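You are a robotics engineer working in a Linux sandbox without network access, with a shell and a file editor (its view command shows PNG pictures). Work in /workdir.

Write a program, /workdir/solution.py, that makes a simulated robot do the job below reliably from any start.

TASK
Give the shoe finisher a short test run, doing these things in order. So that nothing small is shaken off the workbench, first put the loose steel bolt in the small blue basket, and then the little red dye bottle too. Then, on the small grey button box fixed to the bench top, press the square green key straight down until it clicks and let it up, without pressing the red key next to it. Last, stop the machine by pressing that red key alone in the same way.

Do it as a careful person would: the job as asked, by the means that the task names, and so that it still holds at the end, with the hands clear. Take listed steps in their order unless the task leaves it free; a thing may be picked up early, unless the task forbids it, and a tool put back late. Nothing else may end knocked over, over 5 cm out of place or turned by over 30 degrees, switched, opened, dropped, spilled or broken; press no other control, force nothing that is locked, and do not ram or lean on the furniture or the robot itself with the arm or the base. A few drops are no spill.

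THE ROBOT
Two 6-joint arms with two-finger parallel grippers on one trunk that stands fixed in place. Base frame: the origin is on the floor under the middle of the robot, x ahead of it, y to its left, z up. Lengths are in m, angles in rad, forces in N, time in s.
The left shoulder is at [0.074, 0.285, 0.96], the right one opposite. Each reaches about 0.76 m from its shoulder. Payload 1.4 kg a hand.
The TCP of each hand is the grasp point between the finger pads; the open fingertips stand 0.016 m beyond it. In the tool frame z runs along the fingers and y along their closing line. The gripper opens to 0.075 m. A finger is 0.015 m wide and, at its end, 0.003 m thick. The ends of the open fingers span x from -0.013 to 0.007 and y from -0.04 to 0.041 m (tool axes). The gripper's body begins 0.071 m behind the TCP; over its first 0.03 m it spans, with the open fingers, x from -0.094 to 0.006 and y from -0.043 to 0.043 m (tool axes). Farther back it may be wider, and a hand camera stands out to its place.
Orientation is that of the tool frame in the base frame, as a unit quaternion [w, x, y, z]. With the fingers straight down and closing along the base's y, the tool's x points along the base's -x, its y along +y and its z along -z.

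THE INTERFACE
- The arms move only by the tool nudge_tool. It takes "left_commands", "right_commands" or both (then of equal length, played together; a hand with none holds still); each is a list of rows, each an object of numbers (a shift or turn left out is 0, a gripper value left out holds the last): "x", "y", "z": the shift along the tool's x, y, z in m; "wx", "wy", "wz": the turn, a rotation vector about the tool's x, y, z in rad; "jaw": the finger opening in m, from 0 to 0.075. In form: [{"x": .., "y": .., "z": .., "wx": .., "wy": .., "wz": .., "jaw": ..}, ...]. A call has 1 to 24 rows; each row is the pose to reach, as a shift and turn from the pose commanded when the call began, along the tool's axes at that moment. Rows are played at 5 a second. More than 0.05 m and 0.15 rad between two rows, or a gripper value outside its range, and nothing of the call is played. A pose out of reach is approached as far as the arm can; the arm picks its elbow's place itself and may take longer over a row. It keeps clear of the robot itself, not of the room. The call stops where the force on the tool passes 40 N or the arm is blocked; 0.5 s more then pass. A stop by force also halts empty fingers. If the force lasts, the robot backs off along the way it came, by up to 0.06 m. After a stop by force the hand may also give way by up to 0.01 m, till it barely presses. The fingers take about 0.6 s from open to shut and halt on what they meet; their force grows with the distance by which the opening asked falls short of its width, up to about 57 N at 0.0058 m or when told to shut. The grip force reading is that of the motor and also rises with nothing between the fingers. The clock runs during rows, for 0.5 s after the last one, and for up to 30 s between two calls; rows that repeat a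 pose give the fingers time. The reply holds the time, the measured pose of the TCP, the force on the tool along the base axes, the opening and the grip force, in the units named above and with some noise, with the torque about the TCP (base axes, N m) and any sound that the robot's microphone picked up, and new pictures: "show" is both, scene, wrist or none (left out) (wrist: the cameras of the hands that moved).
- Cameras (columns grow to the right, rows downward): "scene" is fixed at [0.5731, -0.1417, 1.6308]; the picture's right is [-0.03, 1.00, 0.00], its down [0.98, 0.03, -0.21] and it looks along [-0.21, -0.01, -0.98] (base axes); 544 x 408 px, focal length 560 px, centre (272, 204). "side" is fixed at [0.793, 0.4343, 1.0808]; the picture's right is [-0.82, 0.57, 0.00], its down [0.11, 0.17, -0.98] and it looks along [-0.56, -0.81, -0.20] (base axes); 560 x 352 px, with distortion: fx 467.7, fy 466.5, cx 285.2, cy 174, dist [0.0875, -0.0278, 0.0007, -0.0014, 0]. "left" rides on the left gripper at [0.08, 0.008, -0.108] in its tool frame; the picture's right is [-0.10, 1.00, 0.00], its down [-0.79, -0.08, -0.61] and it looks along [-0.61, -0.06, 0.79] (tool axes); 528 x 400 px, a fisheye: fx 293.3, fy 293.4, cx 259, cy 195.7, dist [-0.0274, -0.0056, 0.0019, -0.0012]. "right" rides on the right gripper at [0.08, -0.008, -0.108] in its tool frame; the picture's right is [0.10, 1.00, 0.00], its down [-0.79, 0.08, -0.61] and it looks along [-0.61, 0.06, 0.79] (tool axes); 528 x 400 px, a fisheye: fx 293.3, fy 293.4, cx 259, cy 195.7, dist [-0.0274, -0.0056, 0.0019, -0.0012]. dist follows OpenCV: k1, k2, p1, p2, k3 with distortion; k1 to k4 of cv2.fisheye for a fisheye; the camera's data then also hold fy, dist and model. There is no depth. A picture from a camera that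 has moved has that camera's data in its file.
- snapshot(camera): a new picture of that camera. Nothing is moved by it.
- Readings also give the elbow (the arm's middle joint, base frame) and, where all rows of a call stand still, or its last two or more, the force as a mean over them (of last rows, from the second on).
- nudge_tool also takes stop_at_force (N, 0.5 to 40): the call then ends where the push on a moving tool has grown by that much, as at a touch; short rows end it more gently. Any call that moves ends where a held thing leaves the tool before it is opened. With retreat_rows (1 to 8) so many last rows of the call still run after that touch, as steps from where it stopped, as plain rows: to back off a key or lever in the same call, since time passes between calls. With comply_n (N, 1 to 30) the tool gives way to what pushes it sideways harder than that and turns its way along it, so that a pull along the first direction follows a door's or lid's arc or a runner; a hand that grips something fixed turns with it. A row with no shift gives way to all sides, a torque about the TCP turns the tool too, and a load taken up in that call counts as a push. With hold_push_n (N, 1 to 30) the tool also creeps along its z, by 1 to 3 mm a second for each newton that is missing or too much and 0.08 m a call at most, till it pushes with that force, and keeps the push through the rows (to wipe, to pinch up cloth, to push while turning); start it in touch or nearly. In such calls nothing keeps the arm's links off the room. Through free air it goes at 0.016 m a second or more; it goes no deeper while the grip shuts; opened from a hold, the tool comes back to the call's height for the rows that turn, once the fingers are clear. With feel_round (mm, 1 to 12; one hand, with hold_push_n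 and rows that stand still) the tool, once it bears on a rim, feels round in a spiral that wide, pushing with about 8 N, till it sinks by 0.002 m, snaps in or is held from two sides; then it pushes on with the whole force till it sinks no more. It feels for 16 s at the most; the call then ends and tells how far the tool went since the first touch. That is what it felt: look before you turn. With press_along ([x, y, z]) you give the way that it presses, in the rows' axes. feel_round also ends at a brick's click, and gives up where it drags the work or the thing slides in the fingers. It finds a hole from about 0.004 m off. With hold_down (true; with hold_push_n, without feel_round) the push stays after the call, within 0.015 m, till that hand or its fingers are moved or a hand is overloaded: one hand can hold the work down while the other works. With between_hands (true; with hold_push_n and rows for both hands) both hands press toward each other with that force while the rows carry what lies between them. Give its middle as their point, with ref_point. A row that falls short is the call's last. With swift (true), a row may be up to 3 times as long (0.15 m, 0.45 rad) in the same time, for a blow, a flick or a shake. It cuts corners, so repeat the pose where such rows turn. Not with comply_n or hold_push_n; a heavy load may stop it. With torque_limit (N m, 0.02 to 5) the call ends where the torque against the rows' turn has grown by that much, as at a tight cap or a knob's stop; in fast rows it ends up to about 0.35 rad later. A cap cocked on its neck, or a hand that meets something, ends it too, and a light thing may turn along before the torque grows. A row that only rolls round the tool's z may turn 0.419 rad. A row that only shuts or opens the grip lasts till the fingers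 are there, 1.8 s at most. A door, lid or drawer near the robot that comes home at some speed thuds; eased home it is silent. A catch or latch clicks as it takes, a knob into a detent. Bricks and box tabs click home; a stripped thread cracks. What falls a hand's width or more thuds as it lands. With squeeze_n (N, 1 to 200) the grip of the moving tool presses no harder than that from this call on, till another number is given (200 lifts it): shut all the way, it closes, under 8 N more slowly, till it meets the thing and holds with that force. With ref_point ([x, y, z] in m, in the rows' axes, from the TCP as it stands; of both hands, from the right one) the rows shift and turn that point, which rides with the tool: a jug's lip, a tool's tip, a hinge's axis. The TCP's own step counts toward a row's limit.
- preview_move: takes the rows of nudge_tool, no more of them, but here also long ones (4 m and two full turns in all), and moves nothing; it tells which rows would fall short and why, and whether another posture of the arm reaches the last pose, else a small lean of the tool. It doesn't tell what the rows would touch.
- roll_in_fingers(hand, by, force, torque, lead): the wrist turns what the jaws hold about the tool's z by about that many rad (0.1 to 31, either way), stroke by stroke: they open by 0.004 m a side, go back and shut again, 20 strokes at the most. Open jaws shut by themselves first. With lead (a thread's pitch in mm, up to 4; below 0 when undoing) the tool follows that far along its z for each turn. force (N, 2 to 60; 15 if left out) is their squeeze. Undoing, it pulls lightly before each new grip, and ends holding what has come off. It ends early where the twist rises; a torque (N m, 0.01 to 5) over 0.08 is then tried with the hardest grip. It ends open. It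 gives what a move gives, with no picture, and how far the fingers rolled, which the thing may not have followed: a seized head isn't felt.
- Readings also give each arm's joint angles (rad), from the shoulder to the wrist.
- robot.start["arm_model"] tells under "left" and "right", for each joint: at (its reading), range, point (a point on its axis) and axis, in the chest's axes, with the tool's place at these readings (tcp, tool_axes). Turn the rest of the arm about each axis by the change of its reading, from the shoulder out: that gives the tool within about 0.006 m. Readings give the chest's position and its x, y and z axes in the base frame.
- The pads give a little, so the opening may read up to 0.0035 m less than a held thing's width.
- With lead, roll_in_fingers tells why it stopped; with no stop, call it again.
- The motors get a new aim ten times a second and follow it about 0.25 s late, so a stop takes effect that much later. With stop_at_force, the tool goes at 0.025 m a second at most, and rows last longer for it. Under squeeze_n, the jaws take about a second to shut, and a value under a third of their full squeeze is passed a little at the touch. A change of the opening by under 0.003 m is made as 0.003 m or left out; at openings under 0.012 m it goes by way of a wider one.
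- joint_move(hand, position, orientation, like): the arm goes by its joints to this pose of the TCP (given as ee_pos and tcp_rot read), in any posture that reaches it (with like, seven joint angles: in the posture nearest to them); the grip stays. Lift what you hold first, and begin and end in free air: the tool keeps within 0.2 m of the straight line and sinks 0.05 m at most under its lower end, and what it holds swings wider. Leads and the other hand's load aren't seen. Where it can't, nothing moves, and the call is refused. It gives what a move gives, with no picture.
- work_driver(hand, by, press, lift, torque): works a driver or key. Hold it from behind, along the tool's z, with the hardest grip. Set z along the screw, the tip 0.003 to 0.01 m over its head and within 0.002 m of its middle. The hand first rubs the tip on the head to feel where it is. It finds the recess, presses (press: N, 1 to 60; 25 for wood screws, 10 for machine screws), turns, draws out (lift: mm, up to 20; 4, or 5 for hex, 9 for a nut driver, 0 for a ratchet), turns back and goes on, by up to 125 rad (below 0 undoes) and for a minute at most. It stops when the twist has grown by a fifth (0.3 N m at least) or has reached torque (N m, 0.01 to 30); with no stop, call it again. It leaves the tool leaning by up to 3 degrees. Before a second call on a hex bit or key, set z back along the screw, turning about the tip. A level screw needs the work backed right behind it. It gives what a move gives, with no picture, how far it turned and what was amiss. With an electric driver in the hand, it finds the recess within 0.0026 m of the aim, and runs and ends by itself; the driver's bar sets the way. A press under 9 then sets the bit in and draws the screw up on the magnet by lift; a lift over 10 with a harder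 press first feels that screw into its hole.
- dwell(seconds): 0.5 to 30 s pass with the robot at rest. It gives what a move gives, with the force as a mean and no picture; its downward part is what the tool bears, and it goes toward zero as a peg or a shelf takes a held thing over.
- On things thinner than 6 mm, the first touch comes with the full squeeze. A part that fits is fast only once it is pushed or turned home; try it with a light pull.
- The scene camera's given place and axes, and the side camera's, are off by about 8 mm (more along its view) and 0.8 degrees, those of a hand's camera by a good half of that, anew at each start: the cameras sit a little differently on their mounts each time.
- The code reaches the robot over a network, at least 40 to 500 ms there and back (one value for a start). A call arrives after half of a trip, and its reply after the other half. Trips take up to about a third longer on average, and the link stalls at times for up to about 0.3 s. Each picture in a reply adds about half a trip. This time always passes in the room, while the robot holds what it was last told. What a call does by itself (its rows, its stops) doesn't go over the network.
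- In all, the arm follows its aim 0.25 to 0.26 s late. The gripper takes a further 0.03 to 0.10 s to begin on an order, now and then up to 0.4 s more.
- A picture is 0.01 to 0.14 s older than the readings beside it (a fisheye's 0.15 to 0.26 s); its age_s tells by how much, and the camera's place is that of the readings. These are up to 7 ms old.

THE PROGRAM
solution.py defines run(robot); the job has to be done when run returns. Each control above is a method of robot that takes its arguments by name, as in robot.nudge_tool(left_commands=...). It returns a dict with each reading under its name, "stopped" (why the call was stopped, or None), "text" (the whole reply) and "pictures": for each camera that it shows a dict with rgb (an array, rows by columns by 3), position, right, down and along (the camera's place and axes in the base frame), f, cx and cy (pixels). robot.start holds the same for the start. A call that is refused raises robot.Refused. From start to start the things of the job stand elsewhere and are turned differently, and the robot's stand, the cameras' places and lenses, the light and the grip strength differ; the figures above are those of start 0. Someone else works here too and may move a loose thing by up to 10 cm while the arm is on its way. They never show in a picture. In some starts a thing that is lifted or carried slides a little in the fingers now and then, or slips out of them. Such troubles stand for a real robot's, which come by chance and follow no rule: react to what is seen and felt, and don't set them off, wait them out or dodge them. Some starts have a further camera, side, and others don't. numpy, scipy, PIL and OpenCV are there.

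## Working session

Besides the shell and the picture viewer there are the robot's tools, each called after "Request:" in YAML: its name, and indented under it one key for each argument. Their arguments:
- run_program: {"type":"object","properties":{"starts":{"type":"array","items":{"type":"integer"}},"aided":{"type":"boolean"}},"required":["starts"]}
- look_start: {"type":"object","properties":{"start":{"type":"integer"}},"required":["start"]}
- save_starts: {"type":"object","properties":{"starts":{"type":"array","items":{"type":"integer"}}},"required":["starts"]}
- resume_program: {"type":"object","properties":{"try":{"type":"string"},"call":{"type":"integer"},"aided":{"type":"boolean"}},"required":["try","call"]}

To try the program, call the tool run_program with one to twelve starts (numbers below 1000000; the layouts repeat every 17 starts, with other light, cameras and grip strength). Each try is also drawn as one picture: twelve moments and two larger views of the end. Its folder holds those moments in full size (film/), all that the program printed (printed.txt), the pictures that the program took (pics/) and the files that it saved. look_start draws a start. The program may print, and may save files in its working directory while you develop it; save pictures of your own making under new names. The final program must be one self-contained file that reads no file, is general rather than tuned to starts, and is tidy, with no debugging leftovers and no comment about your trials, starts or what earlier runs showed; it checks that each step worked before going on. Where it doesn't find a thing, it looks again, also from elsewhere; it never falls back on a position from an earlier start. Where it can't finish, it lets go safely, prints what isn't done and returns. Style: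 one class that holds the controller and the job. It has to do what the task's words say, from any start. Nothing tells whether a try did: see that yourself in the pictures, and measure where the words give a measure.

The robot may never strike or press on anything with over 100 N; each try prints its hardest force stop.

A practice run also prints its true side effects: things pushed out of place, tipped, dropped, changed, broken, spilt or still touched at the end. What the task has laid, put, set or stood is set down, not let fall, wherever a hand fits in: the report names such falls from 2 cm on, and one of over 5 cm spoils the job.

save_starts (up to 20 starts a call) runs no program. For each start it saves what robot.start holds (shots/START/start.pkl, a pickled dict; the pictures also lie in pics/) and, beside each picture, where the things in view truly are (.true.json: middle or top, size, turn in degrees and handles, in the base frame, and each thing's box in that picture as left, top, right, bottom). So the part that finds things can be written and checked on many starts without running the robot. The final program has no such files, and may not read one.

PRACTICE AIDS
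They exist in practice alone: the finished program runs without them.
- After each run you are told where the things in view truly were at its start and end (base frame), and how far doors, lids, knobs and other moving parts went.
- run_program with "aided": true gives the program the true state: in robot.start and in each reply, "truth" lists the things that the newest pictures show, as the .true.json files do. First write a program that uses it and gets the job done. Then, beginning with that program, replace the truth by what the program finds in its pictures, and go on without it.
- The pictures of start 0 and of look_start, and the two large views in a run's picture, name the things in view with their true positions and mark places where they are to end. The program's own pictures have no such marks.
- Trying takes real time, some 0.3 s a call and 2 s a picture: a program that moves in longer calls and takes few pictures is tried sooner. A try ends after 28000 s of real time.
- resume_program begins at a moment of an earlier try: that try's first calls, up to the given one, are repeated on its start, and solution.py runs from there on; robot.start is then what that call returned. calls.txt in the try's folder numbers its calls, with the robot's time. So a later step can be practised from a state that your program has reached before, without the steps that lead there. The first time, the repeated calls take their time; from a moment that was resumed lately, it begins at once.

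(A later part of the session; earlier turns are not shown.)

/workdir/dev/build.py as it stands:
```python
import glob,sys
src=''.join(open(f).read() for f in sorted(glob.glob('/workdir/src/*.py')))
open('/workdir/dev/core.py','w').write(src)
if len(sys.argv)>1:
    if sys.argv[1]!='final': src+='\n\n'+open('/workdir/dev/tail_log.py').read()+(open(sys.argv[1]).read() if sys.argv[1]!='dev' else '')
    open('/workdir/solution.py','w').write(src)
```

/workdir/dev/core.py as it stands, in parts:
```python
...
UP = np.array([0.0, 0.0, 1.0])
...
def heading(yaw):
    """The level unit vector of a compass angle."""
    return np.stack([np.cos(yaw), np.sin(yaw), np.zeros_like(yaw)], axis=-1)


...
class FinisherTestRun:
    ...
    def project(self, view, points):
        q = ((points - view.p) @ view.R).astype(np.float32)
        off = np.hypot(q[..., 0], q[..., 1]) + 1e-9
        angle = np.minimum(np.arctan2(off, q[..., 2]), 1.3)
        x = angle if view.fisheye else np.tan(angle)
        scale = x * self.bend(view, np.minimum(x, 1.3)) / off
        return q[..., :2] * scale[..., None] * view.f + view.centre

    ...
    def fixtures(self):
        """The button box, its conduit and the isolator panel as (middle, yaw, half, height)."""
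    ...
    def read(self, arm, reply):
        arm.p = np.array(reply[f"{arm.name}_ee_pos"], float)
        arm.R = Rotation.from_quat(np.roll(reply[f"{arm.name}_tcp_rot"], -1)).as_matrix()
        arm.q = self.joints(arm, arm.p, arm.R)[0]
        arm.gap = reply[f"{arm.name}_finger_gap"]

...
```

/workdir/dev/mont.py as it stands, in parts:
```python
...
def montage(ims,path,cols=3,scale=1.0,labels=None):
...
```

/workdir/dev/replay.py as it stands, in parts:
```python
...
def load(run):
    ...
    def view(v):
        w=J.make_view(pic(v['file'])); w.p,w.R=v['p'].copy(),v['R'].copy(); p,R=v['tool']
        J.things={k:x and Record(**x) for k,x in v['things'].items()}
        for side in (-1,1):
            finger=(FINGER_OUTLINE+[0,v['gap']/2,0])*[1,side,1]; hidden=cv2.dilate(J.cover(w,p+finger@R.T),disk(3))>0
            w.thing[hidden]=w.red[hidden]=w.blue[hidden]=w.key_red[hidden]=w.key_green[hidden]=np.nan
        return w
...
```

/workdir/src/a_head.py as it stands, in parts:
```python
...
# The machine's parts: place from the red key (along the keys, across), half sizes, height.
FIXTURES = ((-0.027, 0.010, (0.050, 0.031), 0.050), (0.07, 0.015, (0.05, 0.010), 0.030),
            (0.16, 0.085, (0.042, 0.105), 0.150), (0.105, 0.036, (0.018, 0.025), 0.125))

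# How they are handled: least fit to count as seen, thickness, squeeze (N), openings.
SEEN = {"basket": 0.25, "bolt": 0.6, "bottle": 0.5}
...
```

```bash
cd /workdir && awk '$1>33 && $1<162' runs/011_start51/log.txt | cut -c1-165 | head -90; grep -E "keys|push|click" runs/011_start51/log.txt | tail -22 | cut -c1-150
```

```text
  33.7   #14 move r [ 453.5 -110.2  165. ] err [-0.7  0.2 -0.3] 0.4d  gap 30.0
  33.7 SEARCH bolt
  37.2   #15 move r [ 250.  -420.   283.1] err [-0.4 -0.7 -0.3] 0.4d  gap 30.0
  37.2   find basket 1 1.00 [ 414.6 -229.5] 163  off 0.4
  37.2   find bolt 1 0.79 [ 569.3 -160.4] 76  
  37.2 PICK bolt
  37.2 APPROACH bolt right cost 3.4 [ 76.2  43.5 -11.5] [0. 0. 0.]
  42.3   #17 move r [ 544.2 -213.2  165. ] err [-1.6 -1.4  1.7] 0.3d  gap 30.0
  42.3   #18 look r cc 0.85  d [ 5.6  2.2 -3.3] tip 144.0
  42.3   find bolt 1 0.66 [ 569.5 -157.3] 73  off 3.1
  46.5   #19 move r [ 565.8 -164.8   43.5] err [ 2.2 -3.3 16.6] 1.2d  gap 29.7
  46.5   #20 look r cc 0.65  d [0.4 0.5 1.4] tip 42.0
  46.5   find bolt 1 0.64 [ 570.9 -155.1] 253  off 2.6
  49.2   #21 move r [ 567.1 -162.6   43.5] err [ 0.8 -4.5 16.5] 0.9d  gap 29.7
  49.2   #22 look r cc 0.64  d [0.3 0.3 1.2] tip 41.6
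  49.2   find bolt 1 0.62 [ 571.4 -151.7] 80  off 3.4
  52.0   #23 move r [ 568.6 -159.6   43.5] err [ 0.2 -9.  17.8] 2.0d  gap 29.4
  52.0   #24 look r cc 0.63  d [ 0.2 -0.7  0.2] tip 42.3
  52.0   find bolt 1 0.62 [ 571.4 -150.9] 81  off 0.8
  54.6   #25 move r [ 568.7 -158.8   43.5] err [ 0.3 -9.6 16.7] 1.9d  gap 29.4
  54.6   #26 look r cc 0.61  d [-0.  -0.8  1. ] tip 41.8
  54.6   find bolt 1 0.66 [ 571.5 -149. ] 82  off 1.9
  56.8    !! 27 nudge_tool stopped in row 2 (right hand): the force on the tool passed its limit at 42 N (the readings are from after the stop); the commanded pose i
  56.8 EXC pick stopped in row 2 (right hand): the force on the tool passed its limit at 42 N (the readings are from after the stop); the commanded pose is now the m
  59.0   #28 move r [ 564.4 -173.    91. ] err [ 5.4  2.3 -7.7] 1.2d  gap 30.0
  61.1   #29 move r [ 553.9 -201.4  165. ] err [10.8  0.2 -0.6] 0.8d  gap 30.0
  61.1 PICK bolt
  61.1 APPROACH bolt right cost 9.1 [ 81.9   7.4 -11.5] [0. 0. 0.]
  63.9   #30 move r [ 555.9 -157.3  165. ] err [15.1  2.4 14.7] 1.7d  gap 30.0
  63.9   #31 look r cc 0.80  d [-0.4  2.2  1.2] tip 160.4
  63.9   find bolt 1 0.80 [ 569.3 -158.3] 75  off 9.6
  67.8   #32 move r [ 566.6 -160.1   43.8] err [ 4.7  3.4 19.3] 2.5d  gap 30.0
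  67.8   #33 look r cc 0.75  d [-1.2  1.6  0.1] tip 42.5
  67.8   find bolt 1 0.66 [ 569.7 -158.2] 70  off 0.5
  70.6   #34 move r [ 566.9 -159.7   43.8] err [ 4.6  4.6 18.1] 2.4d  gap 30.0
  70.6   #35 look r cc 0.75  d [-0.2  0.4  1.5] tip 42.7
  70.6   find bolt 1 0.74 [ 569.7 -159.2] 256  off 1.0
  73.5   #36 move r [ 567.  -161.    43.8] err [ 3.6  4.6 18.9] 1.8d  gap 30.0
  73.5   #37 look r cc 0.76  d [0.3 0.7 0.6] tip 42.9
  73.5   find bolt 1 0.69 [ 569.3 -159.1] 71  off 0.4
  76.2   #38 move r [ 566.5 -160.7   43.8] err [ 5.   5.3 18.3] 2.1d  gap 30.0
  76.2   #39 look r cc 0.76  d [-0.2  0.3  1.1] tip 42.7
  76.2   find bolt 1 0.72 [ 570.3 -156.4] 71  off 2.9
  78.8   #40 move r [ 567.5 -157.9   43.8] err [ 4.1  3.3 18.4] 1.9d  gap 30.0
  81.4   #41 move r [ 567.5 -157.9   20. ] err [ 1.4  2.  33. ] 2.3d push 0 F [-11.9, 3.9, 31.9] dq [ -8.7  82.5 -30.  -16.7 -18.9  -5.1] gap 29.7
  83.4   #42 move r [ 567.5 -157.9   15. ] err [ 1.2  1.9 37.5] 2.0d push 0 F [-11.7, 4.2, 31.9] dq [ -8.3  87.  -19.6 -36.3 -17.7  -3.1] gap 29.7
  83.4   #43 look r cc 0.76  d [ 3.   1.3 10.4] tip 42.1
  90.6   #44 jaw 0.0 gap 0.0099 31.8
  93.1   #45 move r [ 580.  -157.8   91. ] err [  3.2   1.  -15.6] 2.0d  gap 9.0
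  95.4 EXC pick the bolt has left the fingers
  97.1   #47 move r [ 559.7 -173.   165. ] err [ -0.4 -11.6 -42.3] 5.7d  gap 0.0
  98.6   #48 move r [ 556.7 -184.4  165. ] err [  1.2  -1.  -47.5] 3.0d  gap 0.0
 100.5   #49 move r [ 556.3 -184.9  165. ] err [ -5.2  -2.4 -32.1] 0.6d  gap 0.0
 100.5 SEARCH bolt
 102.3   #50 move r [ 550.1 -187.   165. ] err [ -0.    0.  -25.8] 0.4d  gap 0.0
 106.2   #51 move r [ 250.  -420.   283.1] err [  2.  -12.2   3.3] 4.1d  gap 0.0
 106.2   find basket 1 1.00 [ 414.6 -229.5] 163  off 0.0
 106.2   find bolt 1 0.78 [ 569.2 -160.5] 76  
 106.2 PICK bolt
 106.2 APPROACH bolt right cost 5.4 [ 75.7  31.5 -17.2] [0. 0. 0.]
 111.1   #53 move r [ 540.5 -195.5  165. ] err [-2.4  8.9  0.9] 1.4d  gap 30.0
 111.1   #54 look r cc 0.84  d [ -2.2  -6.5 -15.8] tip 128.6
 111.1   find bolt 1 0.65 [ 570.3 -159.6] 252  off 1.4
 115.0   #55 move r [ 565.8 -165.1   45.6] err [-5.2  2.6 14. ] 0.6d  gap 29.7
 115.0   #56 look r cc 0.68  d [-0.4  0.4  0.9] tip 38.7
 115.0   find bolt 1 0.47 [ 570. -155.] 73  off 4.6
 117.6   #57 move r [ 565.6 -160.6   45.6] err [-5.1 -1.3 14.8] 1.1d  gap 29.7
 117.6   #58 look r cc 0.68  d [-0.1 -0.2  0.6] tip 39.3
 117.6   find bolt 1 0.52 [ 569.  -158.7] 255  off 3.9
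 120.3   #59 move r [ 564.8 -164.5   45.6] err [-3.8  1.  14.9] 1.7d  gap 29.4
 120.3   #60 look r cc 0.67  d [-0.4  0.5  0.7] tip 39.9
 120.3   find bolt 1 0.50 [ 569.9 -157.7] 257  off 1.4
 123.0   #61 move r [ 565.8 -163.5   45.6] err [-4.8 -0.  15.1] 1.8d  gap 29.1
 123.0   #62 look r cc 0.66  d [-0.4  0.1  0.7] tip 40.0
 123.0   find bolt 1 0.46 [ 570.4 -155.8] 80  off 2.0
 125.2    !! 63 nudge_tool stopped in row 2 (right hand): the force on the tool passed its limit at 40 N (the readings are from after the stop); the commanded pose i
 125.2 EXC pick stopped in row 2 (right hand): the force on the tool passed its limit at 40 N (the readings are from after the stop); the commanded pose is now the m
 127.4   #64 move r [ 551.5 -165.1   91. ] err [15.2  1.1  2. ] 2.4d  gap 30.0
 129.5   #65 move r [ 538.7 -184.   165. ] err [19.1 -2.1 10.7] 1.3d  gap 30.0
 129.5 PICK bolt
 129.5 APPROACH bolt right cost 7.6 [ 79.7  51.6 -17.2] [0. 0. 0.]
 131.8   #66 move r [ 542.7 -220.6  165. ] err [14.7 -2.8 21.4] 4.2d  gap 30.0
 131.8   #67 look r cc 0.86  d [ 1.9  4.2 -6.6] tip 159.2
 131.8   find bolt 1 0.41 [ 571.1 -152.8] 79  off 3.0
 135.9   #68 move r [ 567.5 -161.5   43.9] err [-16.5   5.1  14.9] 2.7d  gap 30.0
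 135.9   #69 look r cc 0.51 FAIL d [0. 0. 0.] tip 38.2
 135.9   find bolt 1 0.51 [ 568.6 -152.6] 75  off 2.5
 138.6   #70 move r [ 564.5 -161.1   43.9] err [-16.6  -0.3   4.8] 0.7d  gap 30.0
 138.6   #71 look r cc 0.57  d [1.  1.1 1.7] tip 30.1
 138.6   find bolt 1 0.50 [ 572.8 -147.2] 258  off 6.8
 185.8   #97 move r [ 435.9 -236.1   39.9] err [-14.3  -0.8   0.1] 0.3d push 0 F [0.0, -0.6, 2.0] dq [ -3.6  40.6 -68.3  28.9   3.5  -2.5] gap 12.6
 242.3   #127 move r [ 444.1 -245.2   59.4] err [-12.5   1.2  -0.6] 0.3d push 0 F [1.4, -0.9, 1.8] dq [ -3.   36.7 -64.3  27.7   4.5  -1.4] gap 23.4
 244.2   #128 move r [ 444.1 -245.2   54.4] err [-12.6   1.4   4. ] 0.2d push 0 F [1.5, -0.4, 5.2] dq [ -4.4  47.7 -60.4  14.1   2.4  -2.9] gap 23.4
 264.0   keys 0.71 [ 0.8  0.  -1.2]
 267.5   keys 0.76 [-0.3  0.2 -0.2]
 270.1   keys 0.84 [-0.2  0.4 -0.4]
 272.7   keys 0.86 [ 0.4  0.5 -0.8]
 275.6   keys 0.99 [ 0.1  0.5 -0.5]
 280.8    !! 148 nudge_tool None click
 280.8   #148 move r [605.5 -81.1  67.7] err [-2.8 -0.9  4.4] 0.8d push 0 F [-3.4, -1.4, 3.2] dq [ -0.4  42.7 -69.7  40.1  -1.1  -1.4] gap 0.0
 283.1    !! 149 nudge_tool None click
 283.1   #149 move r [605.5 -81.1  67.7] err [-3.1 -1.   2.6] 0.6d push 4 F [-7.9, -3.8, 4.7] dq [ -0.2  67.7 -53.9  48.7   3.1  -1.4] gap 0.0
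 285.1   #150 move r [605.5 -81.1  73.7] err [-0.9 -1.5  2.3] 0.3d push 0 F [-8.6, -2.2, -1.1] dq [  2.   18.4 -28.2  14.4   0.5   0.4] gap 0.0
 291.9   keys 0.94 [-0.6  0.  -0.4]
 295.2   keys 0.97 [-0.6  0.4 -0.2]
 297.9   keys 0.98 [-1.   0.4  0. ]
 300.4   keys 0.71 [ 0.3  1.  -0.5]
 303.1   keys 0.65 [ 0.4  1.5 -0.5]
 307.6    !! 164 nudge_tool None click
 307.6   #164 move r [ 605.7 -134.5   67.7] err [-5.6 -0.6  2.3] 1.2d push 0 F [3.4, 1.4, 5.6] dq [ -0.9   8.6  -1.1 -28.    2.1  -0.4] gap 0.0
 309.8   #165 move r [ 605.7 -134.5   67.7] err [-6.1 -1.7  0.5] 0.5d push 4 F [-2.8, -1.8, 7.0] dq [  0.3  52.7 -27.9  17.6   1.9  -2.5] gap 0.0
 311.7   #166 move r [ 605.7 -134.5   73.7] err [-3.2 -0.9  2.1] 0.7d push 0 F [-5.8, -0.6, 1.0] dq [ -0.    5.3   2.2 -20.1   0.1   1.1] gap 0.0
```

```bash
cd /workdir && cat > dev/showfix.py <<'EOF'
import sys; sys.path.insert(0,'/workdir/dev')
from replay import *; from mont import montage
ims=[];lab=[]
for a in sys.argv[2:]:
    if '_' in a: J,V,view,S=load(a); continue
    if a[0]=='s': view(V[3]); w=S[int(a[1:])]
    else: w=view([v for v in V if v['n']==int(a)][0])
    K=float(sys.argv[1]); im=w.rgb.astype(np.uint8); x0=y0=0
    if a[0]=='s':
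        c=J.project(w,J.keys['red']); x0,y0=int(max(c[0]-88,0)),int(max(c[1]-67,0)); im=im[y0:y0+133,x0:x0+176]; K*=3
    im=cv2.resize(im,None,fx=K,fy=K,interpolation=cv2.INTER_CUBIC)
    for mid,yaw,half,h in J.fixtures():
        c=np.array([(1,1),(1,-1),(-1,-1),(-1,1)]); e=mid*[1,1,0]+J.bench*UP+np.linspace(c,np.roll(c,1,0),9).reshape(-1,2)*half@heading(yaw+np.array([0,np.pi/2]))
        for P,col in((e,(255,0,255)),(e+h*UP,(0,255,255))):
            for u in J.project(w,P): cv2.circle(im,tuple(np.rint(((u-[x0,y0]+.5)*K-.5)*4).astype(int)),5,col,-1,cv2.LINE_AA,2)
    ims.append(im); lab.append(a)
montage(ims,'/workdir/view/m.png',3,1,lab)
EOF
python dev/showfix.py 0.85 011_start51 s1 18 20 31 33 43 54 56 67
```

```text
(no output)
```

View /workdir/view/m.png

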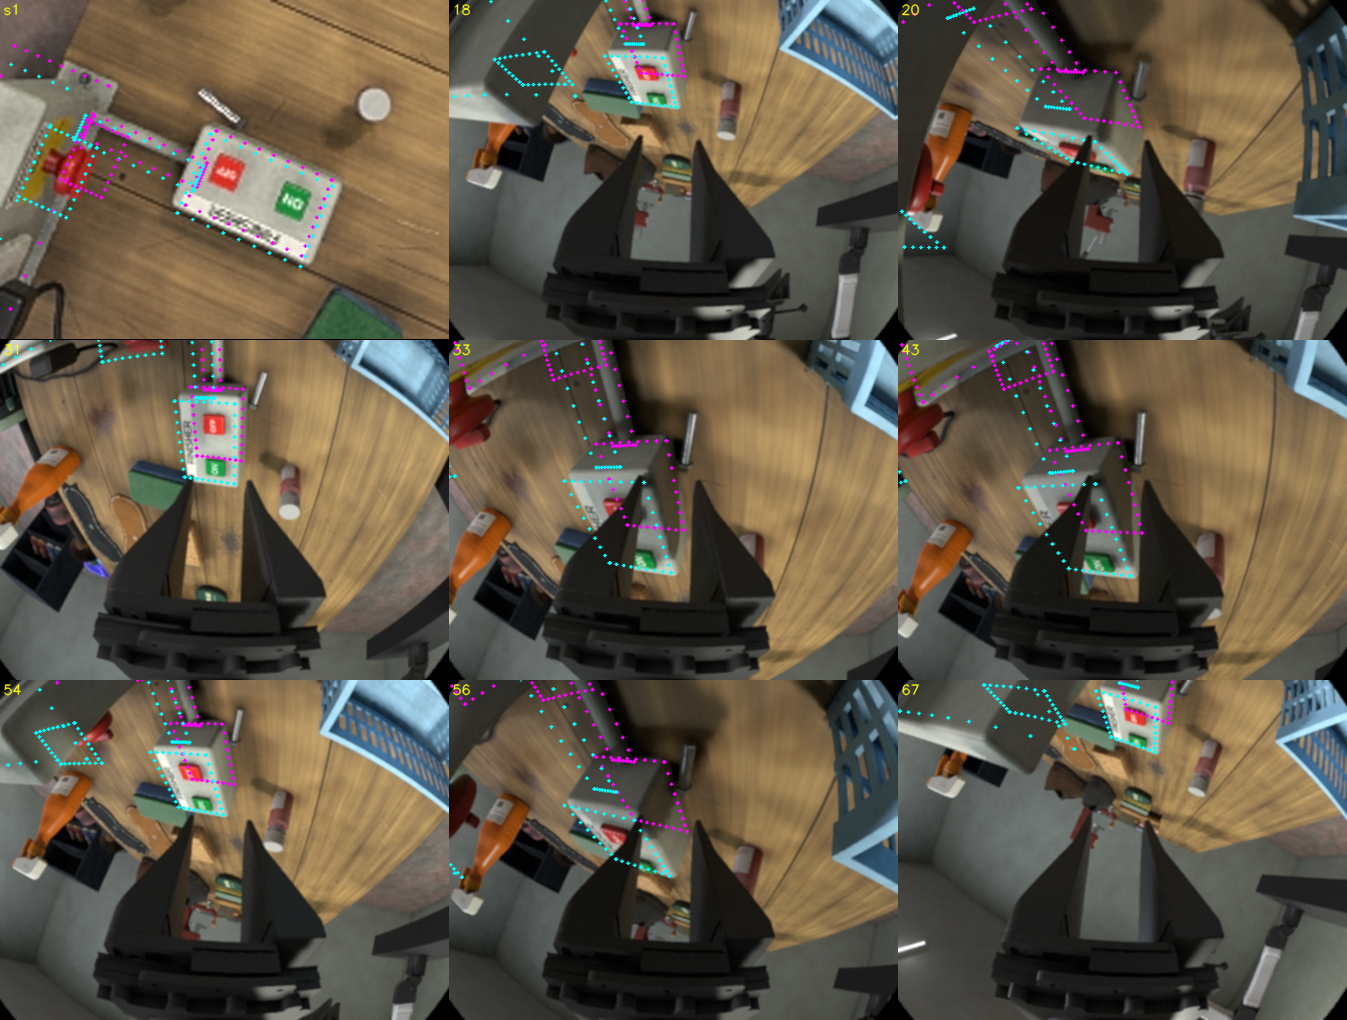

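```bash
cd /workdir && python - <<'EOF'
s=open('src/a_head.py').read()
a=s[s.index("FIXTURES = "):s.index("# How they are handled")]
s=s.replace(a,'''FIXTURES = ((-0.027, 0.007, (0.055, 0.035), 0.050), (0.075, 0.007, (0.047, 0.009), 0.018),
            (0.16, 0.085, (0.042, 0.105), 0.150), (0.105, 0.036, (0.018, 0.025), 0.125))

''')
open('src/a_head.py','w').write(s)
EOF
python dev/build.py; python dev/showfix.py 0.85 011_start51 8 33 5 011_start22 s1 10 18 008_start14 75 90 007_start5 s0
```

```text
(no output)
```

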